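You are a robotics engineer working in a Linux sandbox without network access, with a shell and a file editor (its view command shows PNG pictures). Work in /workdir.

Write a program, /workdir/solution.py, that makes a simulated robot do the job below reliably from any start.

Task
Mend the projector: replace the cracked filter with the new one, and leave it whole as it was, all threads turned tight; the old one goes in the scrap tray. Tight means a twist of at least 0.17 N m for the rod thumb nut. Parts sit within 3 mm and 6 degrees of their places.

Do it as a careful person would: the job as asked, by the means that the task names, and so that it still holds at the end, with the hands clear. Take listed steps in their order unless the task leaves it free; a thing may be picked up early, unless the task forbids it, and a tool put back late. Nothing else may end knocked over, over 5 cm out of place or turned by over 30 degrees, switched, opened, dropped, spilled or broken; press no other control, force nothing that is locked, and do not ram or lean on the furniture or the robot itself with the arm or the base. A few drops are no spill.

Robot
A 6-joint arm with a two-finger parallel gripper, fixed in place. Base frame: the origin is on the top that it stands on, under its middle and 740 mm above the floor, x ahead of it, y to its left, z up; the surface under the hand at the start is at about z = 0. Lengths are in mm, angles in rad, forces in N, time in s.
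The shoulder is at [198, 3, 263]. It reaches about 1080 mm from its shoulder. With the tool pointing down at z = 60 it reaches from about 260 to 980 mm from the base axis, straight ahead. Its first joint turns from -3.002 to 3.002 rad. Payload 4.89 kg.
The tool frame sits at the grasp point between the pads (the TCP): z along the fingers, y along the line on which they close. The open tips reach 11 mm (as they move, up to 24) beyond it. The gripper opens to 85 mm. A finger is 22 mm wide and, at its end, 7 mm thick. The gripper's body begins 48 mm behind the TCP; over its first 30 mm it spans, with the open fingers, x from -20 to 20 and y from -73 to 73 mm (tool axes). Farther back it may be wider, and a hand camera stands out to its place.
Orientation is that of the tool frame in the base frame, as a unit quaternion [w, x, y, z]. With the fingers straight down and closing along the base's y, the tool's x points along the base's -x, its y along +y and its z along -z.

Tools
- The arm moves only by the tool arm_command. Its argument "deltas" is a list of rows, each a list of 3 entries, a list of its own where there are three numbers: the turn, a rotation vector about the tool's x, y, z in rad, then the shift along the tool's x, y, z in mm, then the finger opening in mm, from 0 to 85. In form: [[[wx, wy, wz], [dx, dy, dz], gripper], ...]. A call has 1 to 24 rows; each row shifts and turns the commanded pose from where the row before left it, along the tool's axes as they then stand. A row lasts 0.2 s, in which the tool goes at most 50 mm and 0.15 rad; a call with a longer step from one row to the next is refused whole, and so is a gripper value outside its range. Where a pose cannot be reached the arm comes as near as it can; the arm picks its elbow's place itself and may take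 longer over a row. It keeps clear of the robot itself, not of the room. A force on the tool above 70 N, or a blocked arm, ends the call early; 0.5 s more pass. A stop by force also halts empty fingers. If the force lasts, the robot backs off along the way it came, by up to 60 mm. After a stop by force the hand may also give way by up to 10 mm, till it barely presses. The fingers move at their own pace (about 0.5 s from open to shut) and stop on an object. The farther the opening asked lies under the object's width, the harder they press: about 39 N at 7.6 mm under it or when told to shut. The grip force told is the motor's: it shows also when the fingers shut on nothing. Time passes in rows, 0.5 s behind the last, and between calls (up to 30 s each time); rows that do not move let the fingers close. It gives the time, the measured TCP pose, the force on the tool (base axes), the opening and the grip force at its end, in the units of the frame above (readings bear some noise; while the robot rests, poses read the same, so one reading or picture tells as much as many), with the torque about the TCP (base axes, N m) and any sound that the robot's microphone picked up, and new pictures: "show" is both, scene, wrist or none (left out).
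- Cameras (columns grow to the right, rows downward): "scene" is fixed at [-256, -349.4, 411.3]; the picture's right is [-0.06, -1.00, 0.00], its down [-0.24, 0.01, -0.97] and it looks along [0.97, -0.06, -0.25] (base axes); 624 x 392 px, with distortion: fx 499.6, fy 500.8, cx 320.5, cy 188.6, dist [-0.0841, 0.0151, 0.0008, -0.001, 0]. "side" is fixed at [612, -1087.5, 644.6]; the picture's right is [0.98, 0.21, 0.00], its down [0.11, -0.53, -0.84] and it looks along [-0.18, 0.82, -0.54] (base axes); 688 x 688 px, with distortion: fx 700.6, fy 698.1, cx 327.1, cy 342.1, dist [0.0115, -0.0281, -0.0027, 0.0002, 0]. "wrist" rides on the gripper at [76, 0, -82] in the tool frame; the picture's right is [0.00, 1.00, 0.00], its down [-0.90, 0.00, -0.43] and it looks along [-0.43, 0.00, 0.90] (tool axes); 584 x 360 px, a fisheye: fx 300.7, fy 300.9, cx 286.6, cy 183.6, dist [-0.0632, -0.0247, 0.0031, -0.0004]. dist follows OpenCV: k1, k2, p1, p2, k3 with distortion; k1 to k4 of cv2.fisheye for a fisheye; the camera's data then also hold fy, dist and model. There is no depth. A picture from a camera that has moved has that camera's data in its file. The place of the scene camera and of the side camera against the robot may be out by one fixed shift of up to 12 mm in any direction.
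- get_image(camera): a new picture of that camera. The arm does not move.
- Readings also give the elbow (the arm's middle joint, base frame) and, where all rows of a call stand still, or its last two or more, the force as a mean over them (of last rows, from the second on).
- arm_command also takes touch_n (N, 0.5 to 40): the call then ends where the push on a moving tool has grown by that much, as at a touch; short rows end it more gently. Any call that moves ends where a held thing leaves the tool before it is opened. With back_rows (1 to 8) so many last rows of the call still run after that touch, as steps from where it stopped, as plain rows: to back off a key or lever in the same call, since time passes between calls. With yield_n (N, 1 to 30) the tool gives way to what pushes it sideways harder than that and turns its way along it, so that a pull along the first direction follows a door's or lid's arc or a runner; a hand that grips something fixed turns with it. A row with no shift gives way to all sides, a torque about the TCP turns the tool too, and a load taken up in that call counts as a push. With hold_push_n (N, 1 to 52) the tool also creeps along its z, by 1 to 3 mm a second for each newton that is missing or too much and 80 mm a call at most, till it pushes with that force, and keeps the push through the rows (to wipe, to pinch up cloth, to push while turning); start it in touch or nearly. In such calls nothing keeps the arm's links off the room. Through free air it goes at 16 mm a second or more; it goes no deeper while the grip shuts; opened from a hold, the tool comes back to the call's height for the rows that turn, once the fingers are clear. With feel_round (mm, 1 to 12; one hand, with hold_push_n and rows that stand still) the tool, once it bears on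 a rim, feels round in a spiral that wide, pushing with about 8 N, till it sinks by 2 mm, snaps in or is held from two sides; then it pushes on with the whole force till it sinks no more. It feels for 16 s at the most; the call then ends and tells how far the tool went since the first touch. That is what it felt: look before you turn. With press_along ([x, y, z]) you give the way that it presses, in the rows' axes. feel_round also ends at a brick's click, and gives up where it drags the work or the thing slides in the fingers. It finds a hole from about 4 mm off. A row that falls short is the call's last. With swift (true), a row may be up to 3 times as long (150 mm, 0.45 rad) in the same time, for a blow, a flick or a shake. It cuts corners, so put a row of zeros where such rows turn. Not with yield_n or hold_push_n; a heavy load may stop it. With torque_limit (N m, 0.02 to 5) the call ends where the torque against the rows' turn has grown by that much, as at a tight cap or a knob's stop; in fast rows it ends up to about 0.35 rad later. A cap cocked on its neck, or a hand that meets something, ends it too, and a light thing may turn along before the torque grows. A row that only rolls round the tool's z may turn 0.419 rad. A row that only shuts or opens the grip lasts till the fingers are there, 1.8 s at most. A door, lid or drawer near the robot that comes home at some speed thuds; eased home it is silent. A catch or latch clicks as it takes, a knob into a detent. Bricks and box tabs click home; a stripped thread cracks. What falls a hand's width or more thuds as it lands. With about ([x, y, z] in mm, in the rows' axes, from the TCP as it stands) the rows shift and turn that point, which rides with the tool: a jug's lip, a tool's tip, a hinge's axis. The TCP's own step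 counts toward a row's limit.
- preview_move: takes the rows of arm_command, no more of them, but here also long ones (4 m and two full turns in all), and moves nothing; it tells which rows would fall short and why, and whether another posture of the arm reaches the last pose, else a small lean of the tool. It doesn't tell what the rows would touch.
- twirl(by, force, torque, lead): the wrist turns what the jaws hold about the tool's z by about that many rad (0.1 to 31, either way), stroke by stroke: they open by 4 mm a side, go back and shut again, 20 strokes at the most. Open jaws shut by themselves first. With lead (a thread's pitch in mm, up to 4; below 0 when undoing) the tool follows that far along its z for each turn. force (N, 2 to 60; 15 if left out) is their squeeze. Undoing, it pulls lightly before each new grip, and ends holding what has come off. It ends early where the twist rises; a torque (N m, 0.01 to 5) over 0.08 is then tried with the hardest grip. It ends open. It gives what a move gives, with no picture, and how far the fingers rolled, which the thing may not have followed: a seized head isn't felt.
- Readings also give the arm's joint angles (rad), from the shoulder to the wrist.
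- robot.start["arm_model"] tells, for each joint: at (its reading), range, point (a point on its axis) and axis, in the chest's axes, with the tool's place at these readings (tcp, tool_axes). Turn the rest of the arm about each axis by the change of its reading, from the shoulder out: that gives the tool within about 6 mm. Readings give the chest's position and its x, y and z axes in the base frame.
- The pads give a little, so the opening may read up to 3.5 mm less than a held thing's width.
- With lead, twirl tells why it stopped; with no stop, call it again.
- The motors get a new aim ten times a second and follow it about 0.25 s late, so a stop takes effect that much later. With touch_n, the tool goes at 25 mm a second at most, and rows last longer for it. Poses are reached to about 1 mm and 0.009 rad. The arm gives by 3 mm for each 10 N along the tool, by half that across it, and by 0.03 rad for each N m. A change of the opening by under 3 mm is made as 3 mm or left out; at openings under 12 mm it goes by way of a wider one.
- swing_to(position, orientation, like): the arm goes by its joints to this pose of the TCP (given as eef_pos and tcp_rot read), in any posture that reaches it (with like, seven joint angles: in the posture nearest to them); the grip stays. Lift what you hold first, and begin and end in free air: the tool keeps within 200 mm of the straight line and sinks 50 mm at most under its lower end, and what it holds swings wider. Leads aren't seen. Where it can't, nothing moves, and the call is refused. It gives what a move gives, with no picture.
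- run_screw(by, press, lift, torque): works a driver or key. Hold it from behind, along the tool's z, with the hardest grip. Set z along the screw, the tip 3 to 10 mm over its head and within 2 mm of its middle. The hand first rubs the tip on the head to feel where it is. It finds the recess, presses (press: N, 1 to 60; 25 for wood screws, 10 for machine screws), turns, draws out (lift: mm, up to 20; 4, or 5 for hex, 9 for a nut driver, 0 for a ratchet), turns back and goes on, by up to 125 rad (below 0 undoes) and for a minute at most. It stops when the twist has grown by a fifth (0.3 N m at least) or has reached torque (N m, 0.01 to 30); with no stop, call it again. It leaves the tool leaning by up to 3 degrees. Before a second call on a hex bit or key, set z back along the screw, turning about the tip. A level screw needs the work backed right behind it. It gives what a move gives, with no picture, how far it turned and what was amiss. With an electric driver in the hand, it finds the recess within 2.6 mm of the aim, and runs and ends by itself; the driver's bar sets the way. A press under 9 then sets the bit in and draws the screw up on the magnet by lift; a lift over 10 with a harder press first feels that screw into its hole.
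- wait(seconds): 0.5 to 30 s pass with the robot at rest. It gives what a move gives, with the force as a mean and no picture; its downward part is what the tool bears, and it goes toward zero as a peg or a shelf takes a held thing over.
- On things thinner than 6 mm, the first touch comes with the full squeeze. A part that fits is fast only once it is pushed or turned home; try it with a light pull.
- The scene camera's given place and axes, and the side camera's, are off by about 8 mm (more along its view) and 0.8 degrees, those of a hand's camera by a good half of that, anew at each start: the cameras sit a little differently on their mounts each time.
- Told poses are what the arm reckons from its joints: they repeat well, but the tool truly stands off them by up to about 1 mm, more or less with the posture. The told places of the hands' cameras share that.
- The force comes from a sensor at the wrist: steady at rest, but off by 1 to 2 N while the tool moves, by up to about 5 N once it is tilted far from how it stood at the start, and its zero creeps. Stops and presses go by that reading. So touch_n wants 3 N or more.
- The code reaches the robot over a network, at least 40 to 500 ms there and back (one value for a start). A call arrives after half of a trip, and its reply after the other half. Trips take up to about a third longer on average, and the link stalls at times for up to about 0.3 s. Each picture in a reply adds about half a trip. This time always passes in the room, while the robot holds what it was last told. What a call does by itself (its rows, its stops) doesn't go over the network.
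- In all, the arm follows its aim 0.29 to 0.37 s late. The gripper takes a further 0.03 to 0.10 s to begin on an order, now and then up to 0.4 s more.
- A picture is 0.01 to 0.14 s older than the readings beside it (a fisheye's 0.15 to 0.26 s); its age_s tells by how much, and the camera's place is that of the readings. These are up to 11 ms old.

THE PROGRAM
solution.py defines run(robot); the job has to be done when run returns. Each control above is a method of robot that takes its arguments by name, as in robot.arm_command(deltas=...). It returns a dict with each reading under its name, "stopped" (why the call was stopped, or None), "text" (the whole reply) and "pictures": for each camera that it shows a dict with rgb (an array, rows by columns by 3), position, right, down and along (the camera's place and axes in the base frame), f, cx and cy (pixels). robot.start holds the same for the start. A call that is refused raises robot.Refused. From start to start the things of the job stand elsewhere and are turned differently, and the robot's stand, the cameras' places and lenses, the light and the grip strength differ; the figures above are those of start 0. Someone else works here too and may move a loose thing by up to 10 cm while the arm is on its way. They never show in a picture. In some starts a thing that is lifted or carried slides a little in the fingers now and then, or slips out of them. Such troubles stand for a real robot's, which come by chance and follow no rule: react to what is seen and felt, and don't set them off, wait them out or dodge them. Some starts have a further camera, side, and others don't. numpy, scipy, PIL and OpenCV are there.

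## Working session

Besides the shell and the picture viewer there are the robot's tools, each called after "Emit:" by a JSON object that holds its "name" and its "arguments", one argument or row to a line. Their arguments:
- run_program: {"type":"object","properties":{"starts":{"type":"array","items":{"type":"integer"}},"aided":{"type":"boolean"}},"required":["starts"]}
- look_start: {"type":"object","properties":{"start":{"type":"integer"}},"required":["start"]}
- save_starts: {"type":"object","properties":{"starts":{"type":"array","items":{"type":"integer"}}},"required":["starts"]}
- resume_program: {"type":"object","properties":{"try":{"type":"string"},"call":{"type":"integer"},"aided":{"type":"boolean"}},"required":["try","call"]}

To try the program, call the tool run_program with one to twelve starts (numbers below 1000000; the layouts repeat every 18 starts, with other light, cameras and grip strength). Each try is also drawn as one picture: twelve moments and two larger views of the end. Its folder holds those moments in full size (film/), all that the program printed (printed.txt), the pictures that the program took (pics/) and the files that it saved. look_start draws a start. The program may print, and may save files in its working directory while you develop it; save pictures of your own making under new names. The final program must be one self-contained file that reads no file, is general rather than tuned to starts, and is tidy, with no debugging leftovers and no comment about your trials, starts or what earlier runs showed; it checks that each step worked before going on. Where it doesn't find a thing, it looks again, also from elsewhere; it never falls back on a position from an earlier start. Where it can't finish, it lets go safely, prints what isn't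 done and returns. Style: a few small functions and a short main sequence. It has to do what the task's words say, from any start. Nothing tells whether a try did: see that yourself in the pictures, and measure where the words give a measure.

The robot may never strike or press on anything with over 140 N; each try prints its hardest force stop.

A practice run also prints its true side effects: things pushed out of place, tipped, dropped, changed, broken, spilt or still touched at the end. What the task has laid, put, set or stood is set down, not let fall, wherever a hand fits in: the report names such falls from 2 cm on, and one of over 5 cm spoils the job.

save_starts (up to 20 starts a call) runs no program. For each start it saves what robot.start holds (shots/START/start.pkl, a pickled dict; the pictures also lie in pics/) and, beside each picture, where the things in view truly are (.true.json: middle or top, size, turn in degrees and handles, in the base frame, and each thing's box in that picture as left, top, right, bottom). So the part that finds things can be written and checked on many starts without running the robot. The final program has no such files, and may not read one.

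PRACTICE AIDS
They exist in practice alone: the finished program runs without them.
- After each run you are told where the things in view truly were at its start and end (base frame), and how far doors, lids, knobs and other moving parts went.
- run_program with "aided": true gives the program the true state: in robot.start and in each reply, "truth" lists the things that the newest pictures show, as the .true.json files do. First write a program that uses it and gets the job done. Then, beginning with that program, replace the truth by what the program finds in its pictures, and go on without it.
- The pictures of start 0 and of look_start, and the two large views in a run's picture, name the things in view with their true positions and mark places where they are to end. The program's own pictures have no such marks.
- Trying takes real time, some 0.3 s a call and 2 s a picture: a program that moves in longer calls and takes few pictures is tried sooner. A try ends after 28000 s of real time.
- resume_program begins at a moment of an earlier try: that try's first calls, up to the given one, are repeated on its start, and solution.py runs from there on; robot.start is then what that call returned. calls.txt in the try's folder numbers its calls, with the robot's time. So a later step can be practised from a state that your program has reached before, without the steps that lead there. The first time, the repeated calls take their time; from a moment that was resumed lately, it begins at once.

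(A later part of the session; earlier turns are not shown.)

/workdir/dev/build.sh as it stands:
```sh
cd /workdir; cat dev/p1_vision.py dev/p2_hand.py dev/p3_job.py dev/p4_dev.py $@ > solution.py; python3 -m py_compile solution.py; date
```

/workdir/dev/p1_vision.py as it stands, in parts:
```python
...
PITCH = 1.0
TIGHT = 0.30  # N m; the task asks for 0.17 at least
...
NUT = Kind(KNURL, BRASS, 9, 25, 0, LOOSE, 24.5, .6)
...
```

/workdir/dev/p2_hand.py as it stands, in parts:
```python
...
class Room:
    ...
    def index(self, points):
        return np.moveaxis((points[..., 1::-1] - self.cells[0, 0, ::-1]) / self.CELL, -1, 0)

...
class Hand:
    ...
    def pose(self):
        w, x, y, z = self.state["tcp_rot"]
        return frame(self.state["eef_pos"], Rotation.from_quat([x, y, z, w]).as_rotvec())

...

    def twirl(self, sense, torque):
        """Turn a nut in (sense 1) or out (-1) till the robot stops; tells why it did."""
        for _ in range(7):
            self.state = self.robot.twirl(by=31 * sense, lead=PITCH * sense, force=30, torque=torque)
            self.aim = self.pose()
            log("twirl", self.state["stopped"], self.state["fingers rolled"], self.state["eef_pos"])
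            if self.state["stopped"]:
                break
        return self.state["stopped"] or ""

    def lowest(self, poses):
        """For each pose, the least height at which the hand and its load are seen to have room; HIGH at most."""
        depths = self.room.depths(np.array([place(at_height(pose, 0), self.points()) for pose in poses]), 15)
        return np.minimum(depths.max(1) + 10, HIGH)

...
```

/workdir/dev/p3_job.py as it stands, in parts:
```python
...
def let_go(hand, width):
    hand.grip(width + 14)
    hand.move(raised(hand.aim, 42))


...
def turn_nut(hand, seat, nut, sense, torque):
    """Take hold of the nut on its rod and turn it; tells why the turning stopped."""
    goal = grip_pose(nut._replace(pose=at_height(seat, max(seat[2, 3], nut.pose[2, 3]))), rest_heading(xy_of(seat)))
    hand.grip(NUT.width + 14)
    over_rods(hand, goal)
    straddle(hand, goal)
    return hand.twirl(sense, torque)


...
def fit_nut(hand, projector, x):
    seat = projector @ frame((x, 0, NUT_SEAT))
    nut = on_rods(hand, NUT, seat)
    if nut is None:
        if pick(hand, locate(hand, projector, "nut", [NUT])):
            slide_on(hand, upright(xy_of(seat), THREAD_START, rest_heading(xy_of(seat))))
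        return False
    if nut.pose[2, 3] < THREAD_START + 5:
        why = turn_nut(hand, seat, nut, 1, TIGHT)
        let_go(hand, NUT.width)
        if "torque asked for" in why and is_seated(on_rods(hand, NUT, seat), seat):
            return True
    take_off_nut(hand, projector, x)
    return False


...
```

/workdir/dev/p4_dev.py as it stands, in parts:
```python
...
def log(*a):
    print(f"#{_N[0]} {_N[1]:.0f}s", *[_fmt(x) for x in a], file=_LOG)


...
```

```bash
cd /workdir; grep -v "travel\|costs\|PREVIEW" runs/020_start31/log.txt | sed 's/array//g' | cut -c1-200 | sed -n 1,45p; grep -A1 "^[0-9]* twirl" runs/020_start31/trace.txt | head -40 | sed 's/(.new filter[^)]*), //; s/(.cracked.*//' | cut -c1-420; grep -l "too hard" runs/0*/log.txt
```

```text
#0 0s == find_projector []
#27 43s cal 7 [-0.1   0.76 -0.54] [ -1.95  -0.72 -13.99] [633.48   8.71] -179.95 0.92
#27 43s == take_off_nut [-34.0]
#36 58s on rods NUT 3 [[1.0, ([-0.  ,  0.12, -0.33])]]
#41 66s straddle 0.25 [0.02 0.07 0.25]
#42 134s twirl None -15.18 [666.6, 9.5, 123.3]
#43 197s twirl None -12.57 [666.8, 9.4, 125.0]
#44 262s twirl None -12.57 [667.1, 9.6, 126.7]
#45 333s twirl None -7.87 [668.0, 9.6, 127.6]
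#46 409s twirl None -11.0 [667.3, 9.9, 128.7]
#47 480s twirl None -7.71 [668.1, 9.4, 130.1]
#48 535s twirl it turns too hard, or the strokes slip, at about 0.42 N m -5.17 [668.5, 8.9, 130.8]
#50 537s SETBACK the nut does not come off
#50 537s == take_off_nut [-34.0]
#59 550s on rods NUT 3 [[0.97, ([ 0.07, -0.02,  5.64])]]
#67 561s straddle 1.11 [-0.18  0.67  1.11]
#68 621s twirl it turns too hard, or the strokes slip, at about 0.42 N m -6.65 [667.9, 9.3, 127.9]
#70 623s SETBACK the nut does not come off
#70 623s == take_off_nut [-34.0]
#79 636s on rods NUT 3 [[0.98, ([0.18, 0.03, 5.55])]]
#87 647s straddle 0.5 [0.32 0.37 0.5 ]
#88 697s twirl it has come off its thread and is still held -8.9 [667.0, 9.8, 132.4]
#89 698s grip 24.8 35.2 [0.5, -1.1, 0.2]
#94 710s set down 0.95 [595.5, -125.4, 27.2] 0.51
#96 712s == take_off_nut [-34.0]
#105 724s on rods NUT 3 [[0.17, ([-3.01, -0.22, 13.43])]]
#105 724s == take_off_nut [34.0]
#114 739s on rods NUT 3 [[0.99, ([-0.07, -0.03,  0.  ])]]
#122 750s straddle 0.35 [ 0.12 -0.18  0.35]
#123 818s twirl None -15.18 [598.8, 9.5, 124.0]
#124 881s twirl None -12.57 [598.5, 9.4, 127.1]
#125 941s twirl it has come off its thread and is still held -12.57 [598.8, 9.6, 133.1]
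#126 942s grip 24.8 34.7 [0.6, -1.3, 0.7]
#131 952s set down 1.75 [485.1, 49.2, 28.1] 1.15
#133 954s == take_off_nut [34.0]
#142 968s on rods NUT 3 [[0.14, ([ 2.22,  0.08, 12.59])]]
#142 968s == scrap_filter []
#151 982s seen scrap tray TRAY [793.36  63.67   0.  ] [0.   0.07] 0.94 lead [805.3   50.71]
#160 997s on rods FITTED_FILTER 3 [[1.0, ([-0.12, -0.04,  0.  ])]]
#164 1003s hover 1.0 [-0.07  0.08  0.14] [633.37   8.67 100.3 ] [-179.95    0.  ]
#169 1010s straddle 0.1 [ 0.03 -0.17 -0.1 ]
#170 1011s grip 43.9 30.4 [0.3, -0.7, 1.3]
#174 1018s hover 0.6 [ 1.52  0.25 -0.59] [793.37  63.69  28.1 ] [-179.93    0.26]
#176 1022s set down 3.0 [794.1, 63.9, 31.1] 0.26
#178 1024s == scrap_filter []
42 twirl {'by': -31, 'lead': -1.0, 'force': 30, 'torque': 0.8} {'stopped': None, 'clock': 134.5, 'eef_pos': [666.6, 9.5, 123.3], 'tcp_rot': [-0.005, 0.935, -0.355, 0.001], 'wrist_force': [-0.2, -0.7, 0.4], 'mean force': [-0.18, -0.82, 0.29], 'moment': [0.11, -0.04, 0.0], 'grip_width': 37.4, 'finger_force': 0.0, 'fingers rolled': -15.184, 'strokes': 6}
   truth [('rod thumb nut', [600.0, 9.0, 102.0], 0.0, 0), ('rod thumb nut', [668.0, 9.0, 104.0], 152.0, 0), 
43 twirl {'by': -31, 'lead': -1.0, 'force': 30, 'torque': 0.8} {'stopped': None, 'clock': 197.4, 'eef_pos': [666.8, 9.4, 125.0], 'tcp_rot': [-0.002, 0.936, -0.353, -0.006], 'wrist_force': [0.5, -0.4, 0.6], 'mean force': [0.47, -0.41, 0.45], 'moment': [0.05, 0.07, 0.01], 'grip_width': 37.4, 'finger_force': 0.1, 'fingers rolled': -12.566, 'strokes': 5}
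   truth [('rod thumb nut', [600.0, 9.0, 102.0], 0.0, 0), ('rod thumb nut', [668.0, 9.0, 106.0], 152.0, 0), 
44 twirl {'by': -31, 'lead': -1.0, 'force': 30, 'torque': 0.8} {'stopped': None, 'clock': 261.5, 'eef_pos': [667.1, 9.6, 126.7], 'tcp_rot': [0.001, 0.935, -0.353, -0.007], 'wrist_force': [0.1, -0.5, 1.3], 'mean force': [0.03, -0.4, 1.18], 'moment': [0.07, 0.02, 0.02], 'grip_width': 37.4, 'finger_force': 0.1, 'fingers rolled': -12.566, 'strokes': 5}
   truth [('rod thumb nut', [600.0, 9.0, 102.0], 0.0, 0), ('rod thumb nut', [668.0, 9.0, 108.0], 152.0, 0), 
45 twirl {'by': -31, 'lead': -1.0, 'force': 30, 'torque': 0.8} {'stopped': None, 'clock': 332.7, 'eef_pos': [668.0, 9.6, 127.6], 'tcp_rot': [-0.008, -0.428, 0.904, -0.001], 'wrist_force': [0.4, -1.3, 1.1], 'mean force': [0.48, -1.38, 1.12], 'moment': [0.21, 0.05, 0.01], 'grip_width': 36.7, 'finger_force': 0.1, 'fingers rolled': -7.871, 'strokes': 7}
   truth [('rod thumb nut', [600.0, 9.0, 102.0], 0.0, 0), ('rod thumb nut', [668.0, 9.0, 108.0], -41.0, 0), 
46 twirl {'by': -31, 'lead': -1.0, 'force': 30, 'torque': 0.8} {'stopped': None, 'clock': 408.7, 'eef_pos': [667.3, 9.9, 128.7], 'tcp_rot': [0.008, 0.947, -0.32, -0.004], 'wrist_force': [0.3, -0.3, 1.0], 'mean force': [0.06, -0.49, 1.04], 'moment': [0.07, 0.03, 0.03], 'grip_width': 37.4, 'finger_force': 0.1, 'fingers rolled': -10.996, 'strokes': 9}
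   truth [('rod thumb nut', [600.0, 9.0, 102.0], 0.0, 0), ('rod thumb nut', [668.0, 9.0, 108.0], 44.0, 0), 
47 twirl {'by': -31, 'lead': -1.0, 'force': 30, 'torque': 0.8} {'stopped': None, 'clock': 480.4, 'eef_pos': [668.1, 9.4, 130.1], 'tcp_rot': [-0.008, -0.389, 0.921, -0.001], 'wrist_force': [0.4, -0.8, 1.2], 'mean force': [0.58, -0.79, 1.27], 'moment': [0.12, 0.04, 0.01], 'grip_width': 37.4, 'finger_force': 0.1, 'fingers rolled': -7.714, 'strokes': 7}
   truth [('rod thumb nut', [600.0, 9.0, 102.0], 0.0, 0), ('rod thumb nut', [668.0, 9.0, 108.0], -150.0, 0), 
48 twirl {'by': -31, 'lead': -1.0, 'force': 30, 'torque': 0.8} {'stopped': 'it turns too hard, or the strokes slip, at about 0.42 N m', 'clock': 535.3, 'eef_pos': [668.5, 8.9, 130.8], 'tcp_rot': [-0.012, -0.07, 0.997, -0.004], 'wrist_force': [0.5, -1.0, 0.8], 'mean force': [0.6, -0.84, 0.84], 'moment': [0.16, 0.06, 0.01], 'grip_width': 37.4, 'finger_force': 0.1, 'fingers rolled': -5.166, 'strokes': 7}
   truth [('rod thumb nut', [600.0, 9.0, 102.0], 0.0, 0), ('rod thumb nut', [668.0, 9.0, 108.0], -153.0, 0), 
--
68 twirl {'by': -31, 'lead': -1.0, 'force': 30, 'torque': 0.8} {'stopped': 'it turns too hard, or the strokes slip, at about 0.42 N m', 'clock': 620.7, 'eef_pos': [667.9, 9.3, 127.9], 'tcp_rot': [0.006, -0.428, 0.904, 0.005], 'wrist_force': [0.4, -1.0, 1.3], 'mean force': [0.25, -1.02, 1.14], 'moment': [0.16, 0.04, 0.01], 'grip_width': 38.2, 'finger_force': 0.1, 'fingers rolled': -6.65, 'strokes': 7}
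   truth [('rod thumb nut', [600.0, 9.0, 102.0], 0.0, 0), ('rod thumb nut', [668.0, 9.0, 108.0], -39.0, 0), 
--
88 twirl {'by': -31, 'lead': -1.0, 'force': 30, 'torque': 0.8} {'stopped': 'it has come off its thread and is still held', 'clock': 696.9, 'eef_pos': [667.0, 9.8, 132.4], 'tcp_rot': [-0.002, 0.935, -0.354, -0.004], 'wrist_force': [0.3, -1.1, 0.1], 'moment': [0.18, 0.04, 0.01], 'grip_width': 24.8, 'finger_force': 35.1, 'fingers rolled': -8.901, 'strokes': 6}
   truth [('rod thumb nut', [600.0, 9.0, 102.0], 0.0, 0), ('rod thumb nut', [668.0, 9.0, 113.0], -134.0, 0), 
--
123 twirl {'by': -31, 'lead': -1.0, 'force': 30, 'torque': 0.8} {'stopped': None, 'clock': 817.5, 'eef_pos': [598.8, 9.5, 124.0], 'tcp_rot': [0.0, 0.929, -0.369, 0.001], 'wrist_force': [0.8, -0.5, 1.0], 'mean force': [0.8, -0.57, 1.08], 'moment': [0.09, 0.11, 0.02], 'grip_width': 37.4, 'finger_force': 0.1, 'fingers rolled': -15.184, 'strokes': 6}
   truth [('rod thumb nut', [600.0, 9.0, 104.0], 150.0, 0), ('rod thumb nut', [594.0, -125.0, 8.0], 60.0, 0), 
124 twirl {'by': -31, 'lead': -1.0, 'force': 30, 'torque': 0.8} {'stopped': None, 'clock': 880.8, 'eef_pos': [598.5, 9.4, 127.1], 'tcp_rot': [-0.006, 0.93, -0.367, -0.001], 'wrist_force': [0.6, -1.5, 0.8], 'mean force': [0.6, -1.47, 0.94], 'moment': [0.22, 0.07, 0.02], 'grip_width': 37.4, 'finger_force': 0.0, 'fingers rolled': -12.566, 'strokes': 5}
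   truth [('rod thumb nut', [600.0, 9.0, 106.0], 150.0, 0), ('rod thumb nut', [594.0, -125.0, 8.0], 60.0, 0), 
125 twirl {'by': -31, 'lead': -1.0, 'force': 30, 'torque': 0.8} {'stopped': 'it has come off its thread and is still held', 'clock': 940.7, 'eef_pos': [598.8, 9.6, 133.1], 'tcp_rot': [-0.006, 0.93, -0.366, -0.008], 'wrist_force': [0.6, -1.4, 0.7], 'moment': [0.21, 0.06, 0.01], 'grip_width': 24.8, 'finger_force': 34.5, 'fingers rolled': -12.566, 'strokes': 5}
   truth [('rod thumb nut', [600.0, 9.0, 113.0], 151.0, 1), ('rod thumb nut', [594.0, -125.0, 8.0], 60.0, 0), 
--
333 twirl {'by': 31, 'lead': 1.0, 'force': 30, 'torque': 0.3} {'stopped': None, 'clock': 1335.6, 'eef_pos': [667.8, 8.2, 122.9], 'tcp_rot': [-0.001, 0.987, 0.16, 0.001], 'wrist_force': [-0.1, -1.2, 1.3], 'mean force': [-0.04, -1.08, 1.21], 'moment': [0.19, -0.02, 0.03], 'grip_width': 37.4, 'finger_force': 0.1, 'fingers rolled': 18.326, 'strokes': 7}
   truth [('rod thumb nut', [668.0, 9.0, 105.0], 66.0, 0), ('rod thumb nut', [594.0, -125.0, 8.0], 60.0, 0), 
334 twirl {'by': 31, 'lead': 1.0, 'force': 30, 'torque': 0.3} {'stopped': None, 'clock': 1398.8, 'eef_pos': [668.0, 8.4, 120.0], 'tcp_rot': [0.002, 0.988, 0.155, 0.004], 'wrist_force': [0.4, -0.9, 1.4], 'mean force': [0.1, -0.9, 1.1], 'moment': [0.15, 0.05, 0.03], 'grip_width': 37.4, 'finger_force': 0.2, 'fingers rolled': 15.708, 'strokes': 6}
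   truth [('rod thumb nut', [668.0, 9.0, 102.0], -116.0, 0), ('rod thumb nut', [594.0, -125.0, 8.0], 60.0, 0), 
335 twirl {'by': 31, 'lead': 1.0, 'force': 30, 'torque': 0.3} {'stopped': 'the twist at the wrist rose to the torque asked for', 'clock': 1443.7, 'eef_pos': [667.3, 8.7, 117.6], 'tcp_rot': [0.001, -0.47, 0.883, -0.002], 'wrist_force': [0.7, -1.3, 0.3], 'mean force': [0.68, -1.25, 0.32], 'moment': [0.21, 0.09, 0.03], 'grip_width': 37.1, 'finger_force': 0.0, 'fingers rolled': 3.944, 'strokes': 5}
   truth [('rod thumb nut', [668.0, 9.0, 101.0], 0.0, 0), ('rod thumb nut', [594.0, -125.0, 8.0], 60.0, 0), 
--
401 twirl {'by': 31, 'lead': 1.0, 'force': 30, 'torque': 0.3} {'stopped': None, 'clock': 1606.8, 'eef_pos': [598.8, 8.8, 124.1], 'tcp_rot': [0.004, 0.99, 0.144, -0.007], 'wrist_force': [0.4, -1.4, 1.1], 'mean force': [0.39, -1.15, 1.12], 'moment': [0.21, 0.04, 0.02], 'grip_width': 37.4, 'finger_force': 0.2, 'fingers rolled': 18.326, 'strokes': 7}
   truth [('rod thumb nut', [668.0, 9.0, 101.0], 0.0, 0), ('rod thumb nut', [600.0, 9.0, 105.0], 98.0, 0), 
402 twirl {'by': 31, 'lead': 1.0, 'force': 30, 'torque': 0.3} {'stopped': None, 'clock': 1672.1, 'eef_pos': [599.3, 8.7, 121.6], 'tcp_rot': [0.001, 0.99, 0.143, -0.01], 'wrist_force': [0.6, -1.0, 1.6], 'mean force': [0.64, -0.83, 1.57], 'moment': [0.15, 0.06, 0.03], 'grip_width': 37.4, 'finger_force': 0.0, 'fingers rolled': 15.708, 'strokes': 6}
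   truth [('rod thumb nut', [668.0, 9.0, 101.0], 0.0, 0), ('rod thumb nut', [600.0, 9.0, 102.0], -87.0, 0), 
403 twirl {'by': 31, 'lead': 1.0, 'force': 30, 'torque': 0.3} {'stopped': 'the twist at the wrist rose to the torque asked for', 'clock': 1717.3, 'eef_pos': [599.8, 9.0, 119.4], 'tcp_rot': [-0.012, -0.527, 0.849, 0.007], 'wrist_force': [0.5, -1.2, 1.5], 'mean force': [0.25, -1.26, 1.32], 'moment': [0.18, 0.04, 0.04], 'grip_width': 37.4, 'finger_force': 0.0, 'fingers rolled': 4.014, 'strokes': 5}
runs/011_start6/log.txt
runs/012_start5/log.txt
runs/012_start6/log.txt
runs/013_start17/log.txt
runs/013_start9/log.txt
runs/020_start31/log.txt
```

```bash
cd /workdir; for r in $(grep -l "too hard" runs/0*/log.txt); do echo $r; grep "twirl\|== take_off\|come off" $r | cut -c1-120 | grep -v "twist at" | head -24; done 2>/dev/null | cut -c1-110 | head -120
```

```text
runs/011_start6/log.txt
#29 34s == take_off_nut [-34.0]
#43 117s twirl None -15.18 [547.4, -323.2, 120.9]
#44 193s twirl None -15.71 [547.4, -322.7, 123.2]
#45 265s twirl None -10.56 [549.2, -324.8, 125.0]
#46 316s twirl it has come off its thread and is still held -8.38 [547.6, -324.1, 132.5]
#59 340s == take_off_nut [-34.0]
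#77 363s == take_off_nut [34.0]
#94 448s twirl None -15.18 [499.2, -274.6, 121.0]
#95 524s twirl None -15.71 [499.7, -274.9, 123.6]
#96 597s twirl None -10.56 [501.3, -276.5, 125.5]
#97 654s twirl it turns too hard, or the strokes slip, at about 0.46 N m -5.71 [503.0, -277.2, 126.6]
#99 656s SETBACK the nut does not come off
#99 656s == take_off_nut [34.0]
#114 682s twirl it has come off its thread and is still held -2.62 [499.7, -276.8, 129.7]
#127 708s == take_off_nut [34.0]
runs/012_start5/log.txt
#27 33s == take_off_nut [-34.0]
#38 113s twirl None -15.18 [258.3, -319.0, 123.2]
#39 175s twirl None -12.57 [258.0, -318.7, 125.2]
#40 238s twirl None -12.57 [258.1, -318.3, 127.1]
#41 280s twirl it turns too hard, or the strokes slip, at about 0.50 N m -3.6 [258.0, -318.8, 127.2]
#43 282s SETBACK the nut does not come off
#43 282s == take_off_nut [-34.0]
#54 301s twirl it has come off its thread and is still held -2.62 [257.9, -319.3, 130.3]
#62 316s == take_off_nut [-34.0]
#71 331s == take_off_nut [34.0]
#83 410s twirl None -15.18 [258.0, -251.0, 122.6]
#84 472s twirl None -12.57 [257.8, -250.6, 124.4]
#85 537s twirl None -12.57 [258.1, -250.6, 126.4]
#86 579s twirl it turns too hard, or the strokes slip, at about 0.51 N m -3.6 [257.7, -250.7, 127.0]
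#88 581s SETBACK the nut does not come off
#88 581s == take_off_nut [34.0]
#97 598s twirl it has come off its thread and is still held -2.62 [258.0, -250.7, 131.2]
#106 614s == take_off_nut [34.0]
#236 869s twirl None 18.33 [258.1, -318.9, 123.3]
#237 933s twirl None 15.71 [257.7, -318.7, 120.4]
runs/012_start6/log.txt
#28 37s == take_off_nut [-34.0]
#37 114s twirl None -15.18 [547.3, -323.5, 122.8]
#38 178s twirl None -12.57 [547.4, -323.6, 124.8]
#39 262s twirl None -13.7 [549.1, -324.9, 126.6]
#40 326s twirl None -9.84 [550.2, -324.1, 128.1]
#41 356s twirl it turns too hard, or the strokes slip, at about 0.47 N m -2.22 [550.5, -324.5, 128.7]
#43 358s SETBACK the nut does not come off
#43 358s == take_off_nut [-34.0]
#55 406s twirl it has come off its thread and is still held -5.76 [547.7, -323.3, 129.9]
#63 421s == take_off_nut [-34.0]
#72 435s == take_off_nut [34.0]
#84 515s twirl None -15.18 [499.4, -275.4, 123.2]
#85 577s twirl None -12.57 [499.5, -274.8, 125.2]
#86 637s twirl it has come off its thread and is still held -12.57 [500.0, -275.2, 132.3]
#94 650s == take_off_nut [34.0]
runs/013_start17/log.txt
#27 35s == take_off_nut [-34.0]
#37 118s twirl None -15.18 [669.6, 107.8, 123.5]
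#38 181s twirl None -12.57 [669.6, 107.2, 125.9]
#39 258s twirl None -15.71 [669.2, 107.3, 129.0]
#40 341s twirl None -10.87 [669.4, 107.0, 130.1]
#41 424s twirl None -9.48 [669.8, 107.4, 131.0]
#42 455s twirl it turns too hard, or the strokes slip, at about 0.38 N m -2.65 [669.7, 107.6, 132.0]
#44 457s SETBACK the nut does not come off
#44 457s == take_off_nut [-34.0]
#53 526s twirl it has come off its thread and is still held -12.04 [670.1, 107.6, 131.6]
#57 534s == take_off_nut [-34.0]
#66 548s == take_off_nut [34.0]
#78 631s twirl None -15.18 [601.4, 107.7, 122.7]
#79 694s twirl None -12.57 [601.4, 107.9, 124.9]
#80 755s twirl it has come off its thread and is still held -12.57 [601.7, 107.8, 132.7]
#89 772s == take_off_nut [34.0]
#300 1177s twirl None 18.33 [669.3, 107.5, 121.7]
#301 1239s twirl None 15.71 [669.6, 107.4, 119.9]
#453 1586s twirl None 18.33 [601.6, 107.5, 121.9]
#454 1648s twirl None 15.71 [602.2, 108.2, 120.0]
runs/013_start9/log.txt
#27 41s == take_off_nut [-34.0]
#36 124s twirl None -15.18 [258.5, -318.6, 126.9]
#37 199s twirl None -15.71 [258.6, -318.6, 129.3]
#38 243s twirl it has come off its thread and is still held -9.43 [258.4, -319.0, 134.8]
#42 251s == take_off_nut [-34.0]
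#51 267s == take_off_nut [34.0]
#60 349s twirl None -15.18 [258.2, -250.3, 122.6]
#61 425s twirl None -15.71 [258.3, -250.8, 125.1]
#62 471s twirl it has come off its thread and is still held -9.43 [258.5, -251.6, 131.2]
#66 477s == take_off_nut [34.0]
#240 823s twirl it has come off its thread and is still held -5.76 [258.4, -319.3, 136.4]
#387 1136s twirl None -7.21 [258.1, -318.9, 131.9]
#388 1222s twirl None -9.48 [257.9, -319.1, 133.7]
#389 1252s twirl it turns too hard, or the strokes slip, at about 0.51 N m -2.39 [257.6, -318.9, 133.8]
#391 1254s SETBACK the nut does not come off
#403 1305s twirl it turns too hard, or the strokes slip, at about 0.48 N m -3.12 [258.3, -319.2, 132.1]
#405 1308s SETBACK the nut does not come off
#419 1391s twirl None -7.21 [258.5, -319.0, 132.3]
#420 1476s twirl None -9.48 [257.5, -318.3, 133.8]
#421 1508s twirl it has come off its thread and is still held -4.89 [257.8, -319.2, 140.6]
#480 1645s twirl it has come off its thread and is still held -5.76 [258.2, -319.1, 135.9]
runs/020_start31/log.txt
#27 43s == take_off_nut [-34.0]
#42 134s twirl None -15.18 [666.6, 9.5, 123.3]
#43 197s twirl None -12.57 [666.8, 9.4, 125.0]
#44 262s twirl None -12.57 [667.1, 9.6, 126.7]
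#45 333s twirl None -7.87 [668.0, 9.6, 127.6]
#46 409s twirl None -11.0 [667.3, 9.9, 128.7]
#47 480s twirl None -7.71 [668.1, 9.4, 130.1]
#48 535s twirl it turns too hard, or the strokes slip, at about 0.42 N m -5.17 [668.5, 8.9, 130.8]
#50 537s SETBACK the nut does not come off
#50 537s == take_off_nut [-34.0]
#68 621s twirl it turns too hard, or the strokes slip, at about 0.42 N m -6.65 [667.9, 9.3, 127.9]
#70 623s SETBACK the nut does not come off
#70 623s == take_off_nut [-34.0]
#88 697s twirl it has come off its thread and is still held -8.9 [667.0, 9.8, 132.4]
#96 712s == take_off_nut [-34.0]
#105 724s == take_off_nut [34.0]
#123 818s twirl None -15.18 [598.8, 9.5, 124.0]
#124 881s twirl None -12.57 [598.5, 9.4, 127.1]
#125 941s twirl it has come off its thread and is still held -12.57 [598.8, 9.6, 133.1]
#133 954s == take_off_nut [34.0]
#333 1336s twirl None 18.33 [667.8, 8.2, 122.9]
#334 1399s twirl None 15.71 [668.0, 8.4, 120.0]
#401 1607s twirl None 18.33 [598.8, 8.8, 124.1]
```

```bash
cd /workdir; python3 - <<'P'
p='dev/p2_hand.py'; s=open(p).read()
old=s[s.index("    def twirl(self, sense, torque):"):s.index("    def lowest(self, poses):")]
new='''    def twirl(self, by, torque):
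        """Turn a nut in, or out (by < 0), following its thread; tells why the robot stopped early, if it did."""
        self.state = self.robot.twirl(by=by, lead=PITCH if by > 0 else -PITCH, force=30, torque=torque)
        self.aim = self.pose()
        log("twirl", self.state["stopped"], self.state["fingers rolled"], self.state["eef_pos"])
        return self.state["stopped"] or ""

'''
s=s.replace(old,new); open(p,'w').write(s)
p='dev/p3_job.py'; s=open(p).read()
s=s.replace('''    return hand.twirl(sense, torque)
''','''    return next(filter(None, (hand.twirl(31 * sense, torque) for _ in range(4))), "")
''')
s=s.replace('''        why = turn_nut(hand, seat, nut, 1, TIGHT)
        let_go(hand, NUT.width)
        if "torque asked for" in why and is_seated''','''        # It is drawn up twice, since a peak in the twist's reading can end the turning early.
        why = turn_nut(hand, seat, nut, 1, TIGHT) + hand.twirl(3, TIGHT)
        let_go(hand, NUT.width)
        if "torque asked for" in why and is_seated''')
open(p,'w').write(s)
P
sh dev/build.sh
```

```text
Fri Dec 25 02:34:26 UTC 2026
```

Emit:
{"name": "run_program", "arguments": {
  "starts": [100,101,102,103,104,105,106,107,108,109,110,111]
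}}

```text
start 100: the program ran to its end; ended at 1584 s after 522 calls; force stops 0; side effects: none; picture: runs/023_start100/film.png
truly, at the start (base frame, mm): grating plate middle [158.0, -385.0, 49.0], turned -90.0 degrees; lens plate middle [158.0, -385.0, 67.0], turned -90.0 degrees; new filter middle [189.0, -658.0, 9.0], turned 12.0 degrees; rod thumb nut middle [158.0, -351.0, 101.0], turned -90.0 degrees; rod thumb nut middle [158.0, -419.0, 101.0], turned -90.0 degrees; cracked filter middle [158.0, -385.0, 85.0], turned -90.0 degrees; scrap tray top [57.0, -490.0, 4.0], turned 42.0 degrees; projector leaflet middle [339.0, -382.0, 133.0], turned -95.0 degrees; scrap tray middle [57.0, -490.0, 11.0], turned 42.0 degrees; red plug middle [278.0, -100.0, 8.0], turned -90.0 degrees
truly, at the end (base frame, mm): grating plate middle [158.0, -385.0, 49.0], turned -90.0 degrees; lens plate middle [158.0, -385.0, 67.0], turned -90.0 degrees; new filter middle [158.0, -385.0, 85.0], turned 90.0 degrees; rod thumb nut middle [158.0, -351.0, 101.0], turned -125.0 degrees; rod thumb nut middle [158.0, -419.0, 101.0], turned -122.0 degrees; cracked filter middle [57.0, -490.0, 13.0], turned 42.0 degrees; scrap tray top [57.0, -490.0, 4.0], turned 42.0 degrees; projector leaflet middle [339.0, -382.0, 133.0], turned -95.0 degrees; scrap tray middle [57.0, -490.0, 11.0], turned 42.0 degrees; red plug middle [278.0, -100.0, 8.0], turned -90.0 degrees; green plug middle [280.0, -53.0, 8.0], turned -90.0 degrees; yellow plug middle [280.0, -6.0, 8.0], turned -90.0 degrees
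scrap filter: the part slipped out of the fingers
scrap filter: the part slipped out of the fingers
scrap filter: the part slipped out of the fingers
The projector is mended.

start 101: the program ran to its end; ended at 1405 s after 372 calls; force stops 0; side effects: none; picture: runs/023_start101/film.png
truly, at the start (base frame, mm): grating plate middle [208.0, -285.0, 49.0], turned -90.0 degrees; lens plate middle [208.0, -285.0, 67.0], turned -90.0 degrees; new filter middle [337.0, -300.0, 9.0], turned -89.0 degrees; rod thumb nut middle [208.0, -251.0, 101.0], turned -90.0 degrees; rod thumb nut middle [208.0, -319.0, 101.0], turned -90.0 degrees; cracked filter middle [208.0, -285.0, 85.0], turned -90.0 degrees; scrap tray top [263.0, -445.0, 4.0], turned -90.0 degrees; projector leaflet middle [498.0, -389.0, 133.0], turned -97.0 degrees; red plug middle [328.0, 0.0, 8.0], turned -90.0 degrees; scrap tray middle [263.0, -445.0, 11.0], turned -90.0 degrees; green plug middle [329.0, 47.0, 8.0], turned -90.0 degrees; yellow plug middle [329.0, 94.0, 8.0], turned -90.0 degrees
truly, at the end (base frame, mm): grating plate middle [208.0, -285.0, 49.0], turned -90.0 degrees; lens plate middle [208.0, -285.0, 67.0], turned -90.0 degrees; new filter middle [208.0, -285.0, 85.0], turned -90.0 degrees; rod thumb nut middle [208.0, -251.0, 101.0], turned -142.0 degrees; rod thumb nut middle [208.0, -319.0, 101.0], turned -9.0 degrees; cracked filter middle [263.0, -445.0, 13.0], turned -90.0 degrees; scrap tray top [263.0, -445.0, 4.0], turned -90.0 degrees; scrap tray middle [263.0, -445.0, 11.0], turned -90.0 degrees; projector leaflet middle [498.0, -389.0, 133.0], turned -97.0 degrees; red plug middle [328.0, 0.0, 8.0], turned -90.0 degrees; green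 plug middle [329.0, 47.0, 8.0], turned -90.0 degrees; yellow plug middle [329.0, 94.0, 8.0], turned -90.0 degrees
take off nut: the part slipped out of the fingers
The projector is mended.

start 102: the program ran to its end; ended at 1512 s after 385 calls; force stops 0; side effects: none; picture: runs/023_start102/film.png
truly, at the start (base frame, mm): grating plate middle [258.0, -585.0, 49.0], turned -90.0 degrees; lens plate middle [258.0, -585.0, 67.0], turned -90.0 degrees; new filter middle [335.0, -517.0, 9.0], turned 146.0 degrees; rod thumb nut middle [258.0, -551.0, 101.0], turned -90.0 degrees; rod thumb nut middle [258.0, -619.0, 101.0], turned -90.0 degrees; cracked filter middle [258.0, -585.0, 85.0], turned -90.0 degrees; scrap tray top [228.0, -802.0, 4.0], turned -105.0 degrees; scrap tray middle [228.0, -802.0, 11.0], turned -105.0 degrees; projector leaflet middle [544.0, -617.0, 133.0], turned -101.0 degrees; red plug middle [378.0, -300.0, 8.0], turned -90.0 degrees
truly, at the end (base frame, mm): grating plate middle [258.0, -585.0, 49.0], turned -90.0 degrees; lens plate middle [258.0, -585.0, 67.0], turned -90.0 degrees; new filter middle [258.0, -585.0, 85.0], turned 90.0 degrees; rod thumb nut middle [258.0, -619.0, 101.0], turned -6.0 degrees; rod thumb nut middle [258.0, -551.0, 101.0], turned 46.0 degrees; cracked filter middle [228.0, -802.0, 13.0], turned -105.0 degrees; scrap tray top [228.0, -802.0, 4.0], turned -105.0 degrees; projector leaflet middle [544.0, -617.0, 133.0], turned -101.0 degrees; scrap tray middle [228.0, -802.0, 11.0], turned -105.0 degrees; red plug middle [378.0, -300.0, 8.0], turned -90.0 degrees; green plug middle [380.0, -253.0, 8.0], turned -90.0 degrees; yellow plug middle [380.0, -206.0, 8.0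], turned -90.0 degrees
take off nut: the nut does not come off
The projector is mended.

start 103: the program ran to its end; ended at 1755 s after 401 calls; force stops 0; side effects: none; picture: runs/023_start103/film.png
truly, at the start (base frame, mm): grating plate middle [634.0, 9.0, 49.0], turned 0.0 degrees; lens plate middle [634.0, 9.0, 67.0], turned 0.0 degrees; new filter middle [730.0, -104.0, 9.0], turned -37.0 degrees; rod thumb nut middle [600.0, 9.0, 102.0], turned 0.0 degrees; rod thumb nut middle [668.0, 9.0, 102.0], turned 0.0 degrees; cracked filter middle [634.0, 9.0, 85.0], turned 0.0 degrees; scrap tray top [793.0, 64.0, 4.0], turned 0.0 degrees; scrap tray middle [793.0, 64.0, 11.0], turned 0.0 degrees; red plug middle [348.0, 128.0, 8.0], turned 0.0 degrees; projector leaflet middle [764.0, 277.0, 133.0], turned 2.0 degrees; green plug middle [301.0, 130.0, 8.0], turned 0.0 degrees; yellow plug middle [254.0, 130.0, 8.0], turned 0.0 degrees
truly, at the end (base frame, mm): grating plate middle [634.0, 9.0, 49.0], turned 0.0 degrees; lens plate middle [634.0, 9.0, 67.0], turned 0.0 degrees; new filter middle [634.0, 9.0, 85.0], turned 0.0 degrees; rod thumb nut middle [668.0, 9.0, 101.0], turned 109.0 degrees; rod thumb nut middle [600.0, 9.0, 101.0], turned -42.0 degrees; cracked filter middle [794.0, 63.0, 13.0], turned 0.0 degrees; scrap tray top [794.0, 64.0, 4.0], turned 0.0 degrees; scrap tray middle [794.0, 64.0, 11.0], turned 0.0 degrees; projector leaflet middle [764.0, 277.0, 133.0], turned 2.0 degrees; red plug middle [348.0, 128.0, 8.0], turned 0.0 degrees; green plug middle [301.0, 130.0, 8.0], turned 0.0 degrees; yellow plug middle [254.0, 130.0, 8.0], turned 0.0 degrees
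take off nut: the nut does not come off
take off nut: the nut does not come off
The projector is mended.

start 104: the program ran to its end; ended at 1993 s after 577 calls; force stops 0; side effects: none; picture: runs/023_start104/film.png
truly, at the start (base frame, mm): grating plate middle [384.0, -90.0, 49.0], turned -45.0 degrees; lens plate middle [384.0, -90.0, 67.0], turned -45.0 degrees; new filter middle [345.0, -270.0, 9.0], turned 7.0 degrees; rod thumb nut middle [360.0, -66.0, 101.0], turned -45.0 degrees; rod thumb nut middle [408.0, -114.0, 101.0], turned -45.0 degrees; cracked filter middle [384.0, -90.0, 85.0], turned -45.0 degrees; scrap tray top [536.0, -164.0, 4.0], turned -45.0 degrees; projector leaflet middle [601.0, 50.0, 133.0], turned -46.0 degrees; red plug middle [267.0, 196.0, 8.0], turned -45.0 degrees; green plug middle [235.0, 231.0, 8.0], turned -45.0 degrees
truly, at the end (base frame, mm): grating plate middle [384.0, -90.0, 49.0], turned -45.0 degrees; lens plate middle [384.0, -90.0, 67.0], turned -45.0 degrees; new filter middle [384.0, -90.0, 85.0], turned -45.0 degrees; rod thumb nut middle [360.0, -66.0, 101.0], turned 49.0 degrees; rod thumb nut middle [408.0, -114.0, 101.0], turned 88.0 degrees; cracked filter middle [536.0, -164.0, 13.0], turned -45.0 degrees; scrap tray top [536.0, -164.0, 4.0], turned -45.0 degrees; projector leaflet middle [601.0, 50.0, 133.0], turned -46.0 degrees; scrap tray middle [536.0, -164.0, 11.0], turned -45.0 degrees; red plug middle [267.0, 196.0, 8.0], turned -45.0 degrees; green plug middle [235.0, 231.0, 8.0], turned -45.0 degrees; yellow plug middle [202.0, 264.0, 8.0], turned -45.0 degrees
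take off nut: the part slipped out of the fingers
fit nut: the nut is not to be seen
The projector is mended.

start 105: the program ran to its end; ended at 3187 s after 1347 calls; force stops 4, the hardest at 78 N; side effects: yellow lead b was pushed out of place; picture: runs/023_start105/film.png
truly, at the start (base frame, mm): grating plate middle [349.0, -125.0, 49.0], turned -45.0 degrees; lens plate middle [349.0, -125.0, 67.0], turned -45.0 degrees; new filter middle [333.0, -331.0, 9.0], turned -140.0 degrees; rod thumb nut middle [325.0, -101.0, 101.0], turned -45.0 degrees; rod thumb nut middle [373.0, -149.0, 101.0], turned -45.0 degrees; cracked filter middle [349.0, -125.0, 85.0], turned -45.0 degrees; scrap tray top [501.0, -199.0, 4.0], turned -45.0 degrees; scrap tray middle [501.0, -199.0, 11.0], turned -45.0 degrees; projector leaflet middle [525.0, 64.0, 133.0], turned -55.0 degrees
truly, at the end (base frame, mm): grating plate middle [349.0, -125.0, 49.0], turned -45.0 degrees; lens plate middle [349.0, -125.0, 67.0], turned -45.0 degrees; new filter middle [348.0, -125.0, 85.0], turned -45.0 degrees; rod thumb nut middle [325.0, -101.0, 101.0], turned 57.0 degrees; rod thumb nut middle [373.0, -149.0, 101.0], turned -74.0 degrees; cracked filter middle [500.0, -200.0, 13.0], turned -45.0 degrees; scrap tray top [501.0, -199.0, 4.0], turned -45.0 degrees; projector leaflet middle [525.0, 64.0, 133.0], turned -55.0 degrees; scrap tray middle [501.0, -199.0, 11.0], turned -45.0 degrees; red plug middle [232.0, 161.0, 8.0], turned -45.0 degrees; green plug middle [200.0, 196.0, 8.0], turned -45.0 degrees
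fit nut: the nut is not to be seen
fit nut: the part could not be lifted
fit nut: the part does not stand where it should
fit nut: the part slipped out of the fingers
fit nut: the nut is not to be seen
The projector is mended.

start 106: the program ran to its end; ended at 1301 s after 372 calls; force stops 0; side effects: none; picture: runs/023_start106/film.png
truly, at the start (base frame, mm): grating plate middle [455.0, -161.0, 49.0], turned -45.0 degrees; lens plate middle [455.0, -161.0, 67.0], turned -45.0 degrees; new filter middle [461.0, -395.0, 9.0], turned -148.0 degrees; rod thumb nut middle [431.0, -136.0, 101.0], turned -45.0 degrees; rod thumb nut middle [479.0, -185.0, 101.0], turned -45.0 degrees; cracked filter middle [455.0, -161.0, 85.0], turned -45.0 degrees; scrap tray top [607.0, -235.0, 4.0], turned -45.0 degrees; projector leaflet middle [732.0, -47.0, 133.0], turned -42.0 degrees; red plug middle [338.0, 126.0, 8.0], turned -45.0 degrees; green plug middle [306.0, 160.0, 8.0], turned -45.0 degrees
truly, at the end (base frame, mm): grating plate middle [455.0, -161.0, 49.0], turned -45.0 degrees; lens plate middle [455.0, -161.0, 67.0], turned -45.0 degrees; new filter middle [455.0, -161.0, 85.0], turned -45.0 degrees; rod thumb nut middle [479.0, -185.0, 101.0], turned 86.0 degrees; rod thumb nut middle [431.0, -136.0, 101.0], turned 86.0 degrees; cracked filter middle [607.0, -235.0, 13.0], turned -45.0 degrees; scrap tray top [607.0, -235.0, 4.0], turned -45.0 degrees; scrap tray middle [607.0, -235.0, 11.0], turned -45.0 degrees; projector leaflet middle [732.0, -47.0, 133.0], turned -42.0 degrees; red plug middle [338.0, 126.0, 8.0], turned -45.0 degrees; green plug middle [306.0, 160.0, 8.0], turned -45.0 degrees; yellow plug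 middle [273.0, 193.0, 8.0], turned -45.0 degrees
The projector is mended.

start 107: the program ran to its end; ended at 1296 s after 381 calls; force stops 0; side effects: none; picture: runs/023_start107/film.png
truly, at the start (base frame, mm): grating plate middle [635.0, 108.0, 49.0], turned 0.0 degrees; lens plate middle [635.0, 108.0, 67.0], turned 0.0 degrees; new filter middle [932.0, 160.0, 9.0], turned -151.0 degrees; rod thumb nut middle [601.0, 108.0, 102.0], turned 0.0 degrees; rod thumb nut middle [669.0, 108.0, 102.0], turned 0.0 degrees; cracked filter middle [635.0, 108.0, 85.0], turned 0.0 degrees; scrap tray top [658.0, 208.0, 4.0], turned 178.0 degrees; red plug middle [350.0, 228.0, 8.0], turned 0.0 degrees; green plug middle [303.0, 229.0, 8.0], turned 0.0 degrees; yellow plug middle [256.0, 229.0, 8.0], turned 0.0 degrees; projector leaflet middle [650.0, 404.0, 133.0], turned 2.0 degrees
truly, at the end (base frame, mm): grating plate middle [635.0, 108.0, 49.0], turned 0.0 degrees; lens plate middle [635.0, 108.0, 67.0], turned 0.0 degrees; new filter middle [635.0, 108.0, 85.0], turned -180.0 degrees; rod thumb nut middle [601.0, 108.0, 101.0], turned -39.0 degrees; rod thumb nut middle [669.0, 108.0, 101.0], turned -33.0 degrees; cracked filter middle [658.0, 207.0, 13.0], turned -2.0 degrees; scrap tray top [658.0, 208.0, 4.0], turned 178.0 degrees; scrap tray middle [658.0, 208.0, 11.0], turned 178.0 degrees; projector leaflet middle [650.0, 404.0, 133.0], turned 2.0 degrees; red plug middle [350.0, 228.0, 8.0], turned 0.0 degrees; green plug middle [303.0, 229.0, 8.0], turned 0.0 degrees; yellow plug middle [256.0, 229.0, 8.0], turned 0.0 degrees
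fit filter: the thing is not where it was seen
The projector is mended.

start 108: the program ran to its end; ended at 1463 s after 370 calls; force stops 0; side effects: none; picture: runs/023_start108/film.png
truly, at the start (base frame, mm): grating plate middle [524.0, -300.0, 49.0], turned -45.0 degrees; lens plate middle [524.0, -300.0, 67.0], turned -45.0 degrees; new filter middle [532.0, -509.0, 9.0], turned 64.0 degrees; rod thumb nut middle [500.0, -276.0, 102.0], turned -45.0 degrees; rod thumb nut middle [548.0, -324.0, 102.0], turned -45.0 degrees; cracked filter middle [524.0, -300.0, 85.0], turned -45.0 degrees; scrap tray top [676.0, -375.0, 4.0], turned -45.0 degrees; projector leaflet middle [772.0, -187.0, 133.0], turned -50.0 degrees; scrap tray middle [676.0, -375.0, 11.0], turned -45.0 degrees; red plug middle [407.0, -14.0, 8.0], turned -45.0 degrees; green plug middle [375.0, 20.0, 8.0], turned -45.0 degrees
truly, at the end (base frame, mm): grating plate middle [524.0, -300.0, 49.0], turned -45.0 degrees; lens plate middle [524.0, -300.0, 67.0], turned -45.0 degrees; new filter middle [524.0, -301.0, 85.0], turned 135.0 degrees; rod thumb nut middle [548.0, -324.0, 101.0], turned -74.0 degrees; rod thumb nut middle [500.0, -276.0, 101.0], turned -76.0 degrees; cracked filter middle [676.0, -375.0, 13.0], turned -45.0 degrees; scrap tray top [676.0, -375.0, 4.0], turned -45.0 degrees; scrap tray middle [676.0, -375.0, 11.0], turned -45.0 degrees; projector leaflet middle [772.0, -187.0, 133.0], turned -50.0 degrees; red plug middle [407.0, -14.0, 8.0], turned -45.0 degrees; green plug middle [375.0, 20.0, 8.0], turned -45.0 degrees; yellow plug middle [342.0, 53.0, 8.0], turned -45.0 degrees
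The projector is mended.

start 109: the program ran to its end; ended at 1471 s after 360 calls; force stops 0; side effects: none; picture: runs/023_start109/film.png
truly, at the start (base frame, mm): grating plate middle [419.0, -54.0, 49.0], turned -45.0 degrees; lens plate middle [419.0, -54.0, 67.0], turned -45.0 degrees; new filter middle [368.0, -244.0, 9.0], turned 61.0 degrees; rod thumb nut middle [395.0, -30.0, 101.0], turned -45.0 degrees; rod thumb nut middle [443.0, -78.0, 101.0], turned -45.0 degrees; cracked filter middle [419.0, -54.0, 85.0], turned -45.0 degrees; scrap tray top [571.0, -129.0, 4.0], turned -45.0 degrees; projector leaflet middle [678.0, 90.0, 133.0], turned -49.0 degrees; red plug middle [302.0, 232.0, 8.0], turned -45.0 degrees; scrap tray middle [571.0, -129.0, 11.0], turned -45.0 degrees; green plug middle [270.0, 266.0, 8.0], turned -45.0 degrees; yellow plug middle [237.0, 299.0, 8.0], turned -45.0 degrees
truly, at the end (base frame, mm): grating plate middle [419.0, -54.0, 49.0], turned -45.0 degrees; lens plate middle [419.0, -54.0, 67.0], turned -45.0 degrees; new filter middle [420.0, -55.0, 85.0], turned 135.0 degrees; rod thumb nut middle [395.0, -30.0, 101.0], turned -86.0 degrees; rod thumb nut middle [443.0, -78.0, 101.0], turned -86.0 degrees; cracked filter middle [571.0, -129.0, 13.0], turned -45.0 degrees; scrap tray top [571.0, -129.0, 4.0], turned -45.0 degrees; scrap tray middle [571.0, -129.0, 11.0], turned -45.0 degrees; projector leaflet middle [678.0, 90.0, 133.0], turned -49.0 degrees; red plug middle [302.0, 232.0, 8.0], turned -45.0 degrees; green plug middle [270.0, 266.0, 8.0], turned -45.0 degrees; yellow plug middle [237.0, 299.0, 8.0], turned -45.0 degrees
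The projector is mended.

start 110: the program ran to its end; ended at 1372 s after 369 calls; force stops 0; side effects: none; picture: runs/023_start110/film.png
truly, at the start (base frame, mm): grating plate middle [634.0, 9.0, 49.0], turned 0.0 degrees; lens plate middle [634.0, 9.0, 67.0], turned 0.0 degrees; new filter middle [791.0, -78.0, 9.0], turned 128.0 degrees; rod thumb nut middle [600.0, 9.0, 102.0], turned 0.0 degrees; rod thumb nut middle [668.0, 9.0, 102.0], turned 0.0 degrees; cracked filter middle [634.0, 9.0, 85.0], turned 0.0 degrees; scrap tray top [785.0, 55.0, 4.0], turned 10.0 degrees
truly, at the end (base frame, mm): grating plate middle [634.0, 9.0, 49.0], turned 0.0 degrees; lens plate middle [634.0, 9.0, 67.0], turned 0.0 degrees; new filter middle [634.0, 9.0, 85.0], turned 180.0 degrees; rod thumb nut middle [668.0, 9.0, 101.0], turned 99.0 degrees; rod thumb nut middle [600.0, 9.0, 101.0], turned -41.0 degrees; cracked filter middle [786.0, 54.0, 13.0], turned 10.0 degrees; scrap tray top [786.0, 55.0, 4.0], turned 10.0 degrees; scrap tray middle [786.0, 55.0, 11.0], turned 10.0 degrees; projector leaflet middle [652.0, 269.0, 133.0], turned -7.0 degrees; red plug middle [348.0, 128.0, 8.0], turned 0.0 degrees; green plug middle [301.0, 130.0, 8.0], turned 0.0 degrees; yellow plug middle [254.0, 130.0, 8.0], turned 0.0 degrees
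The projector is mended.

start 111: the program ran to its end; ended at 1373 s after 371 calls; force stops 0; side effects: none; picture: runs/023_start111/film.png
truly, at the start (base frame, mm): grating plate middle [285.0, 258.0, 49.0], turned 0.0 degrees; lens plate middle [285.0, 258.0, 67.0], turned 0.0 degrees; new filter middle [438.0, 90.0, 9.0], turned -11.0 degrees; rod thumb nut middle [251.0, 258.0, 101.0], turned 0.0 degrees; rod thumb nut middle [319.0, 258.0, 101.0], turned 0.0 degrees; cracked filter middle [285.0, 258.0, 85.0], turned 0.0 degrees; scrap tray top [417.0, 318.0, 4.0], turned 149.0 degrees
truly, at the end (base frame, mm): grating plate middle [285.0, 258.0, 49.0], turned 0.0 degrees; lens plate middle [285.0, 258.0, 67.0], turned 0.0 degrees; new filter middle [285.0, 258.0, 85.0], turned 0.0 degrees; rod thumb nut middle [251.0, 258.0, 101.0], turned -46.0 degrees; rod thumb nut middle [319.0, 258.0, 101.0], turned 116.0 degrees; cracked filter middle [418.0, 317.0, 13.0], turned 149.0 degrees; scrap tray top [418.0, 318.0, 4.0], turned 149.0 degrees; scrap tray middle [418.0, 318.0, 11.0], turned 149.0 degrees; projector leaflet middle [262.0, 534.0, 133.0], turned -7.0 degrees; red plug middle [0.0, 378.0, 8.0], turned 0.0 degrees; green plug middle [-47.0, 380.0, 8.0], turned 0.0 degrees; yellow plug middle [-94.0, 380.0, 8.0], turned 0.0 degrees
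The projector is mended.
```

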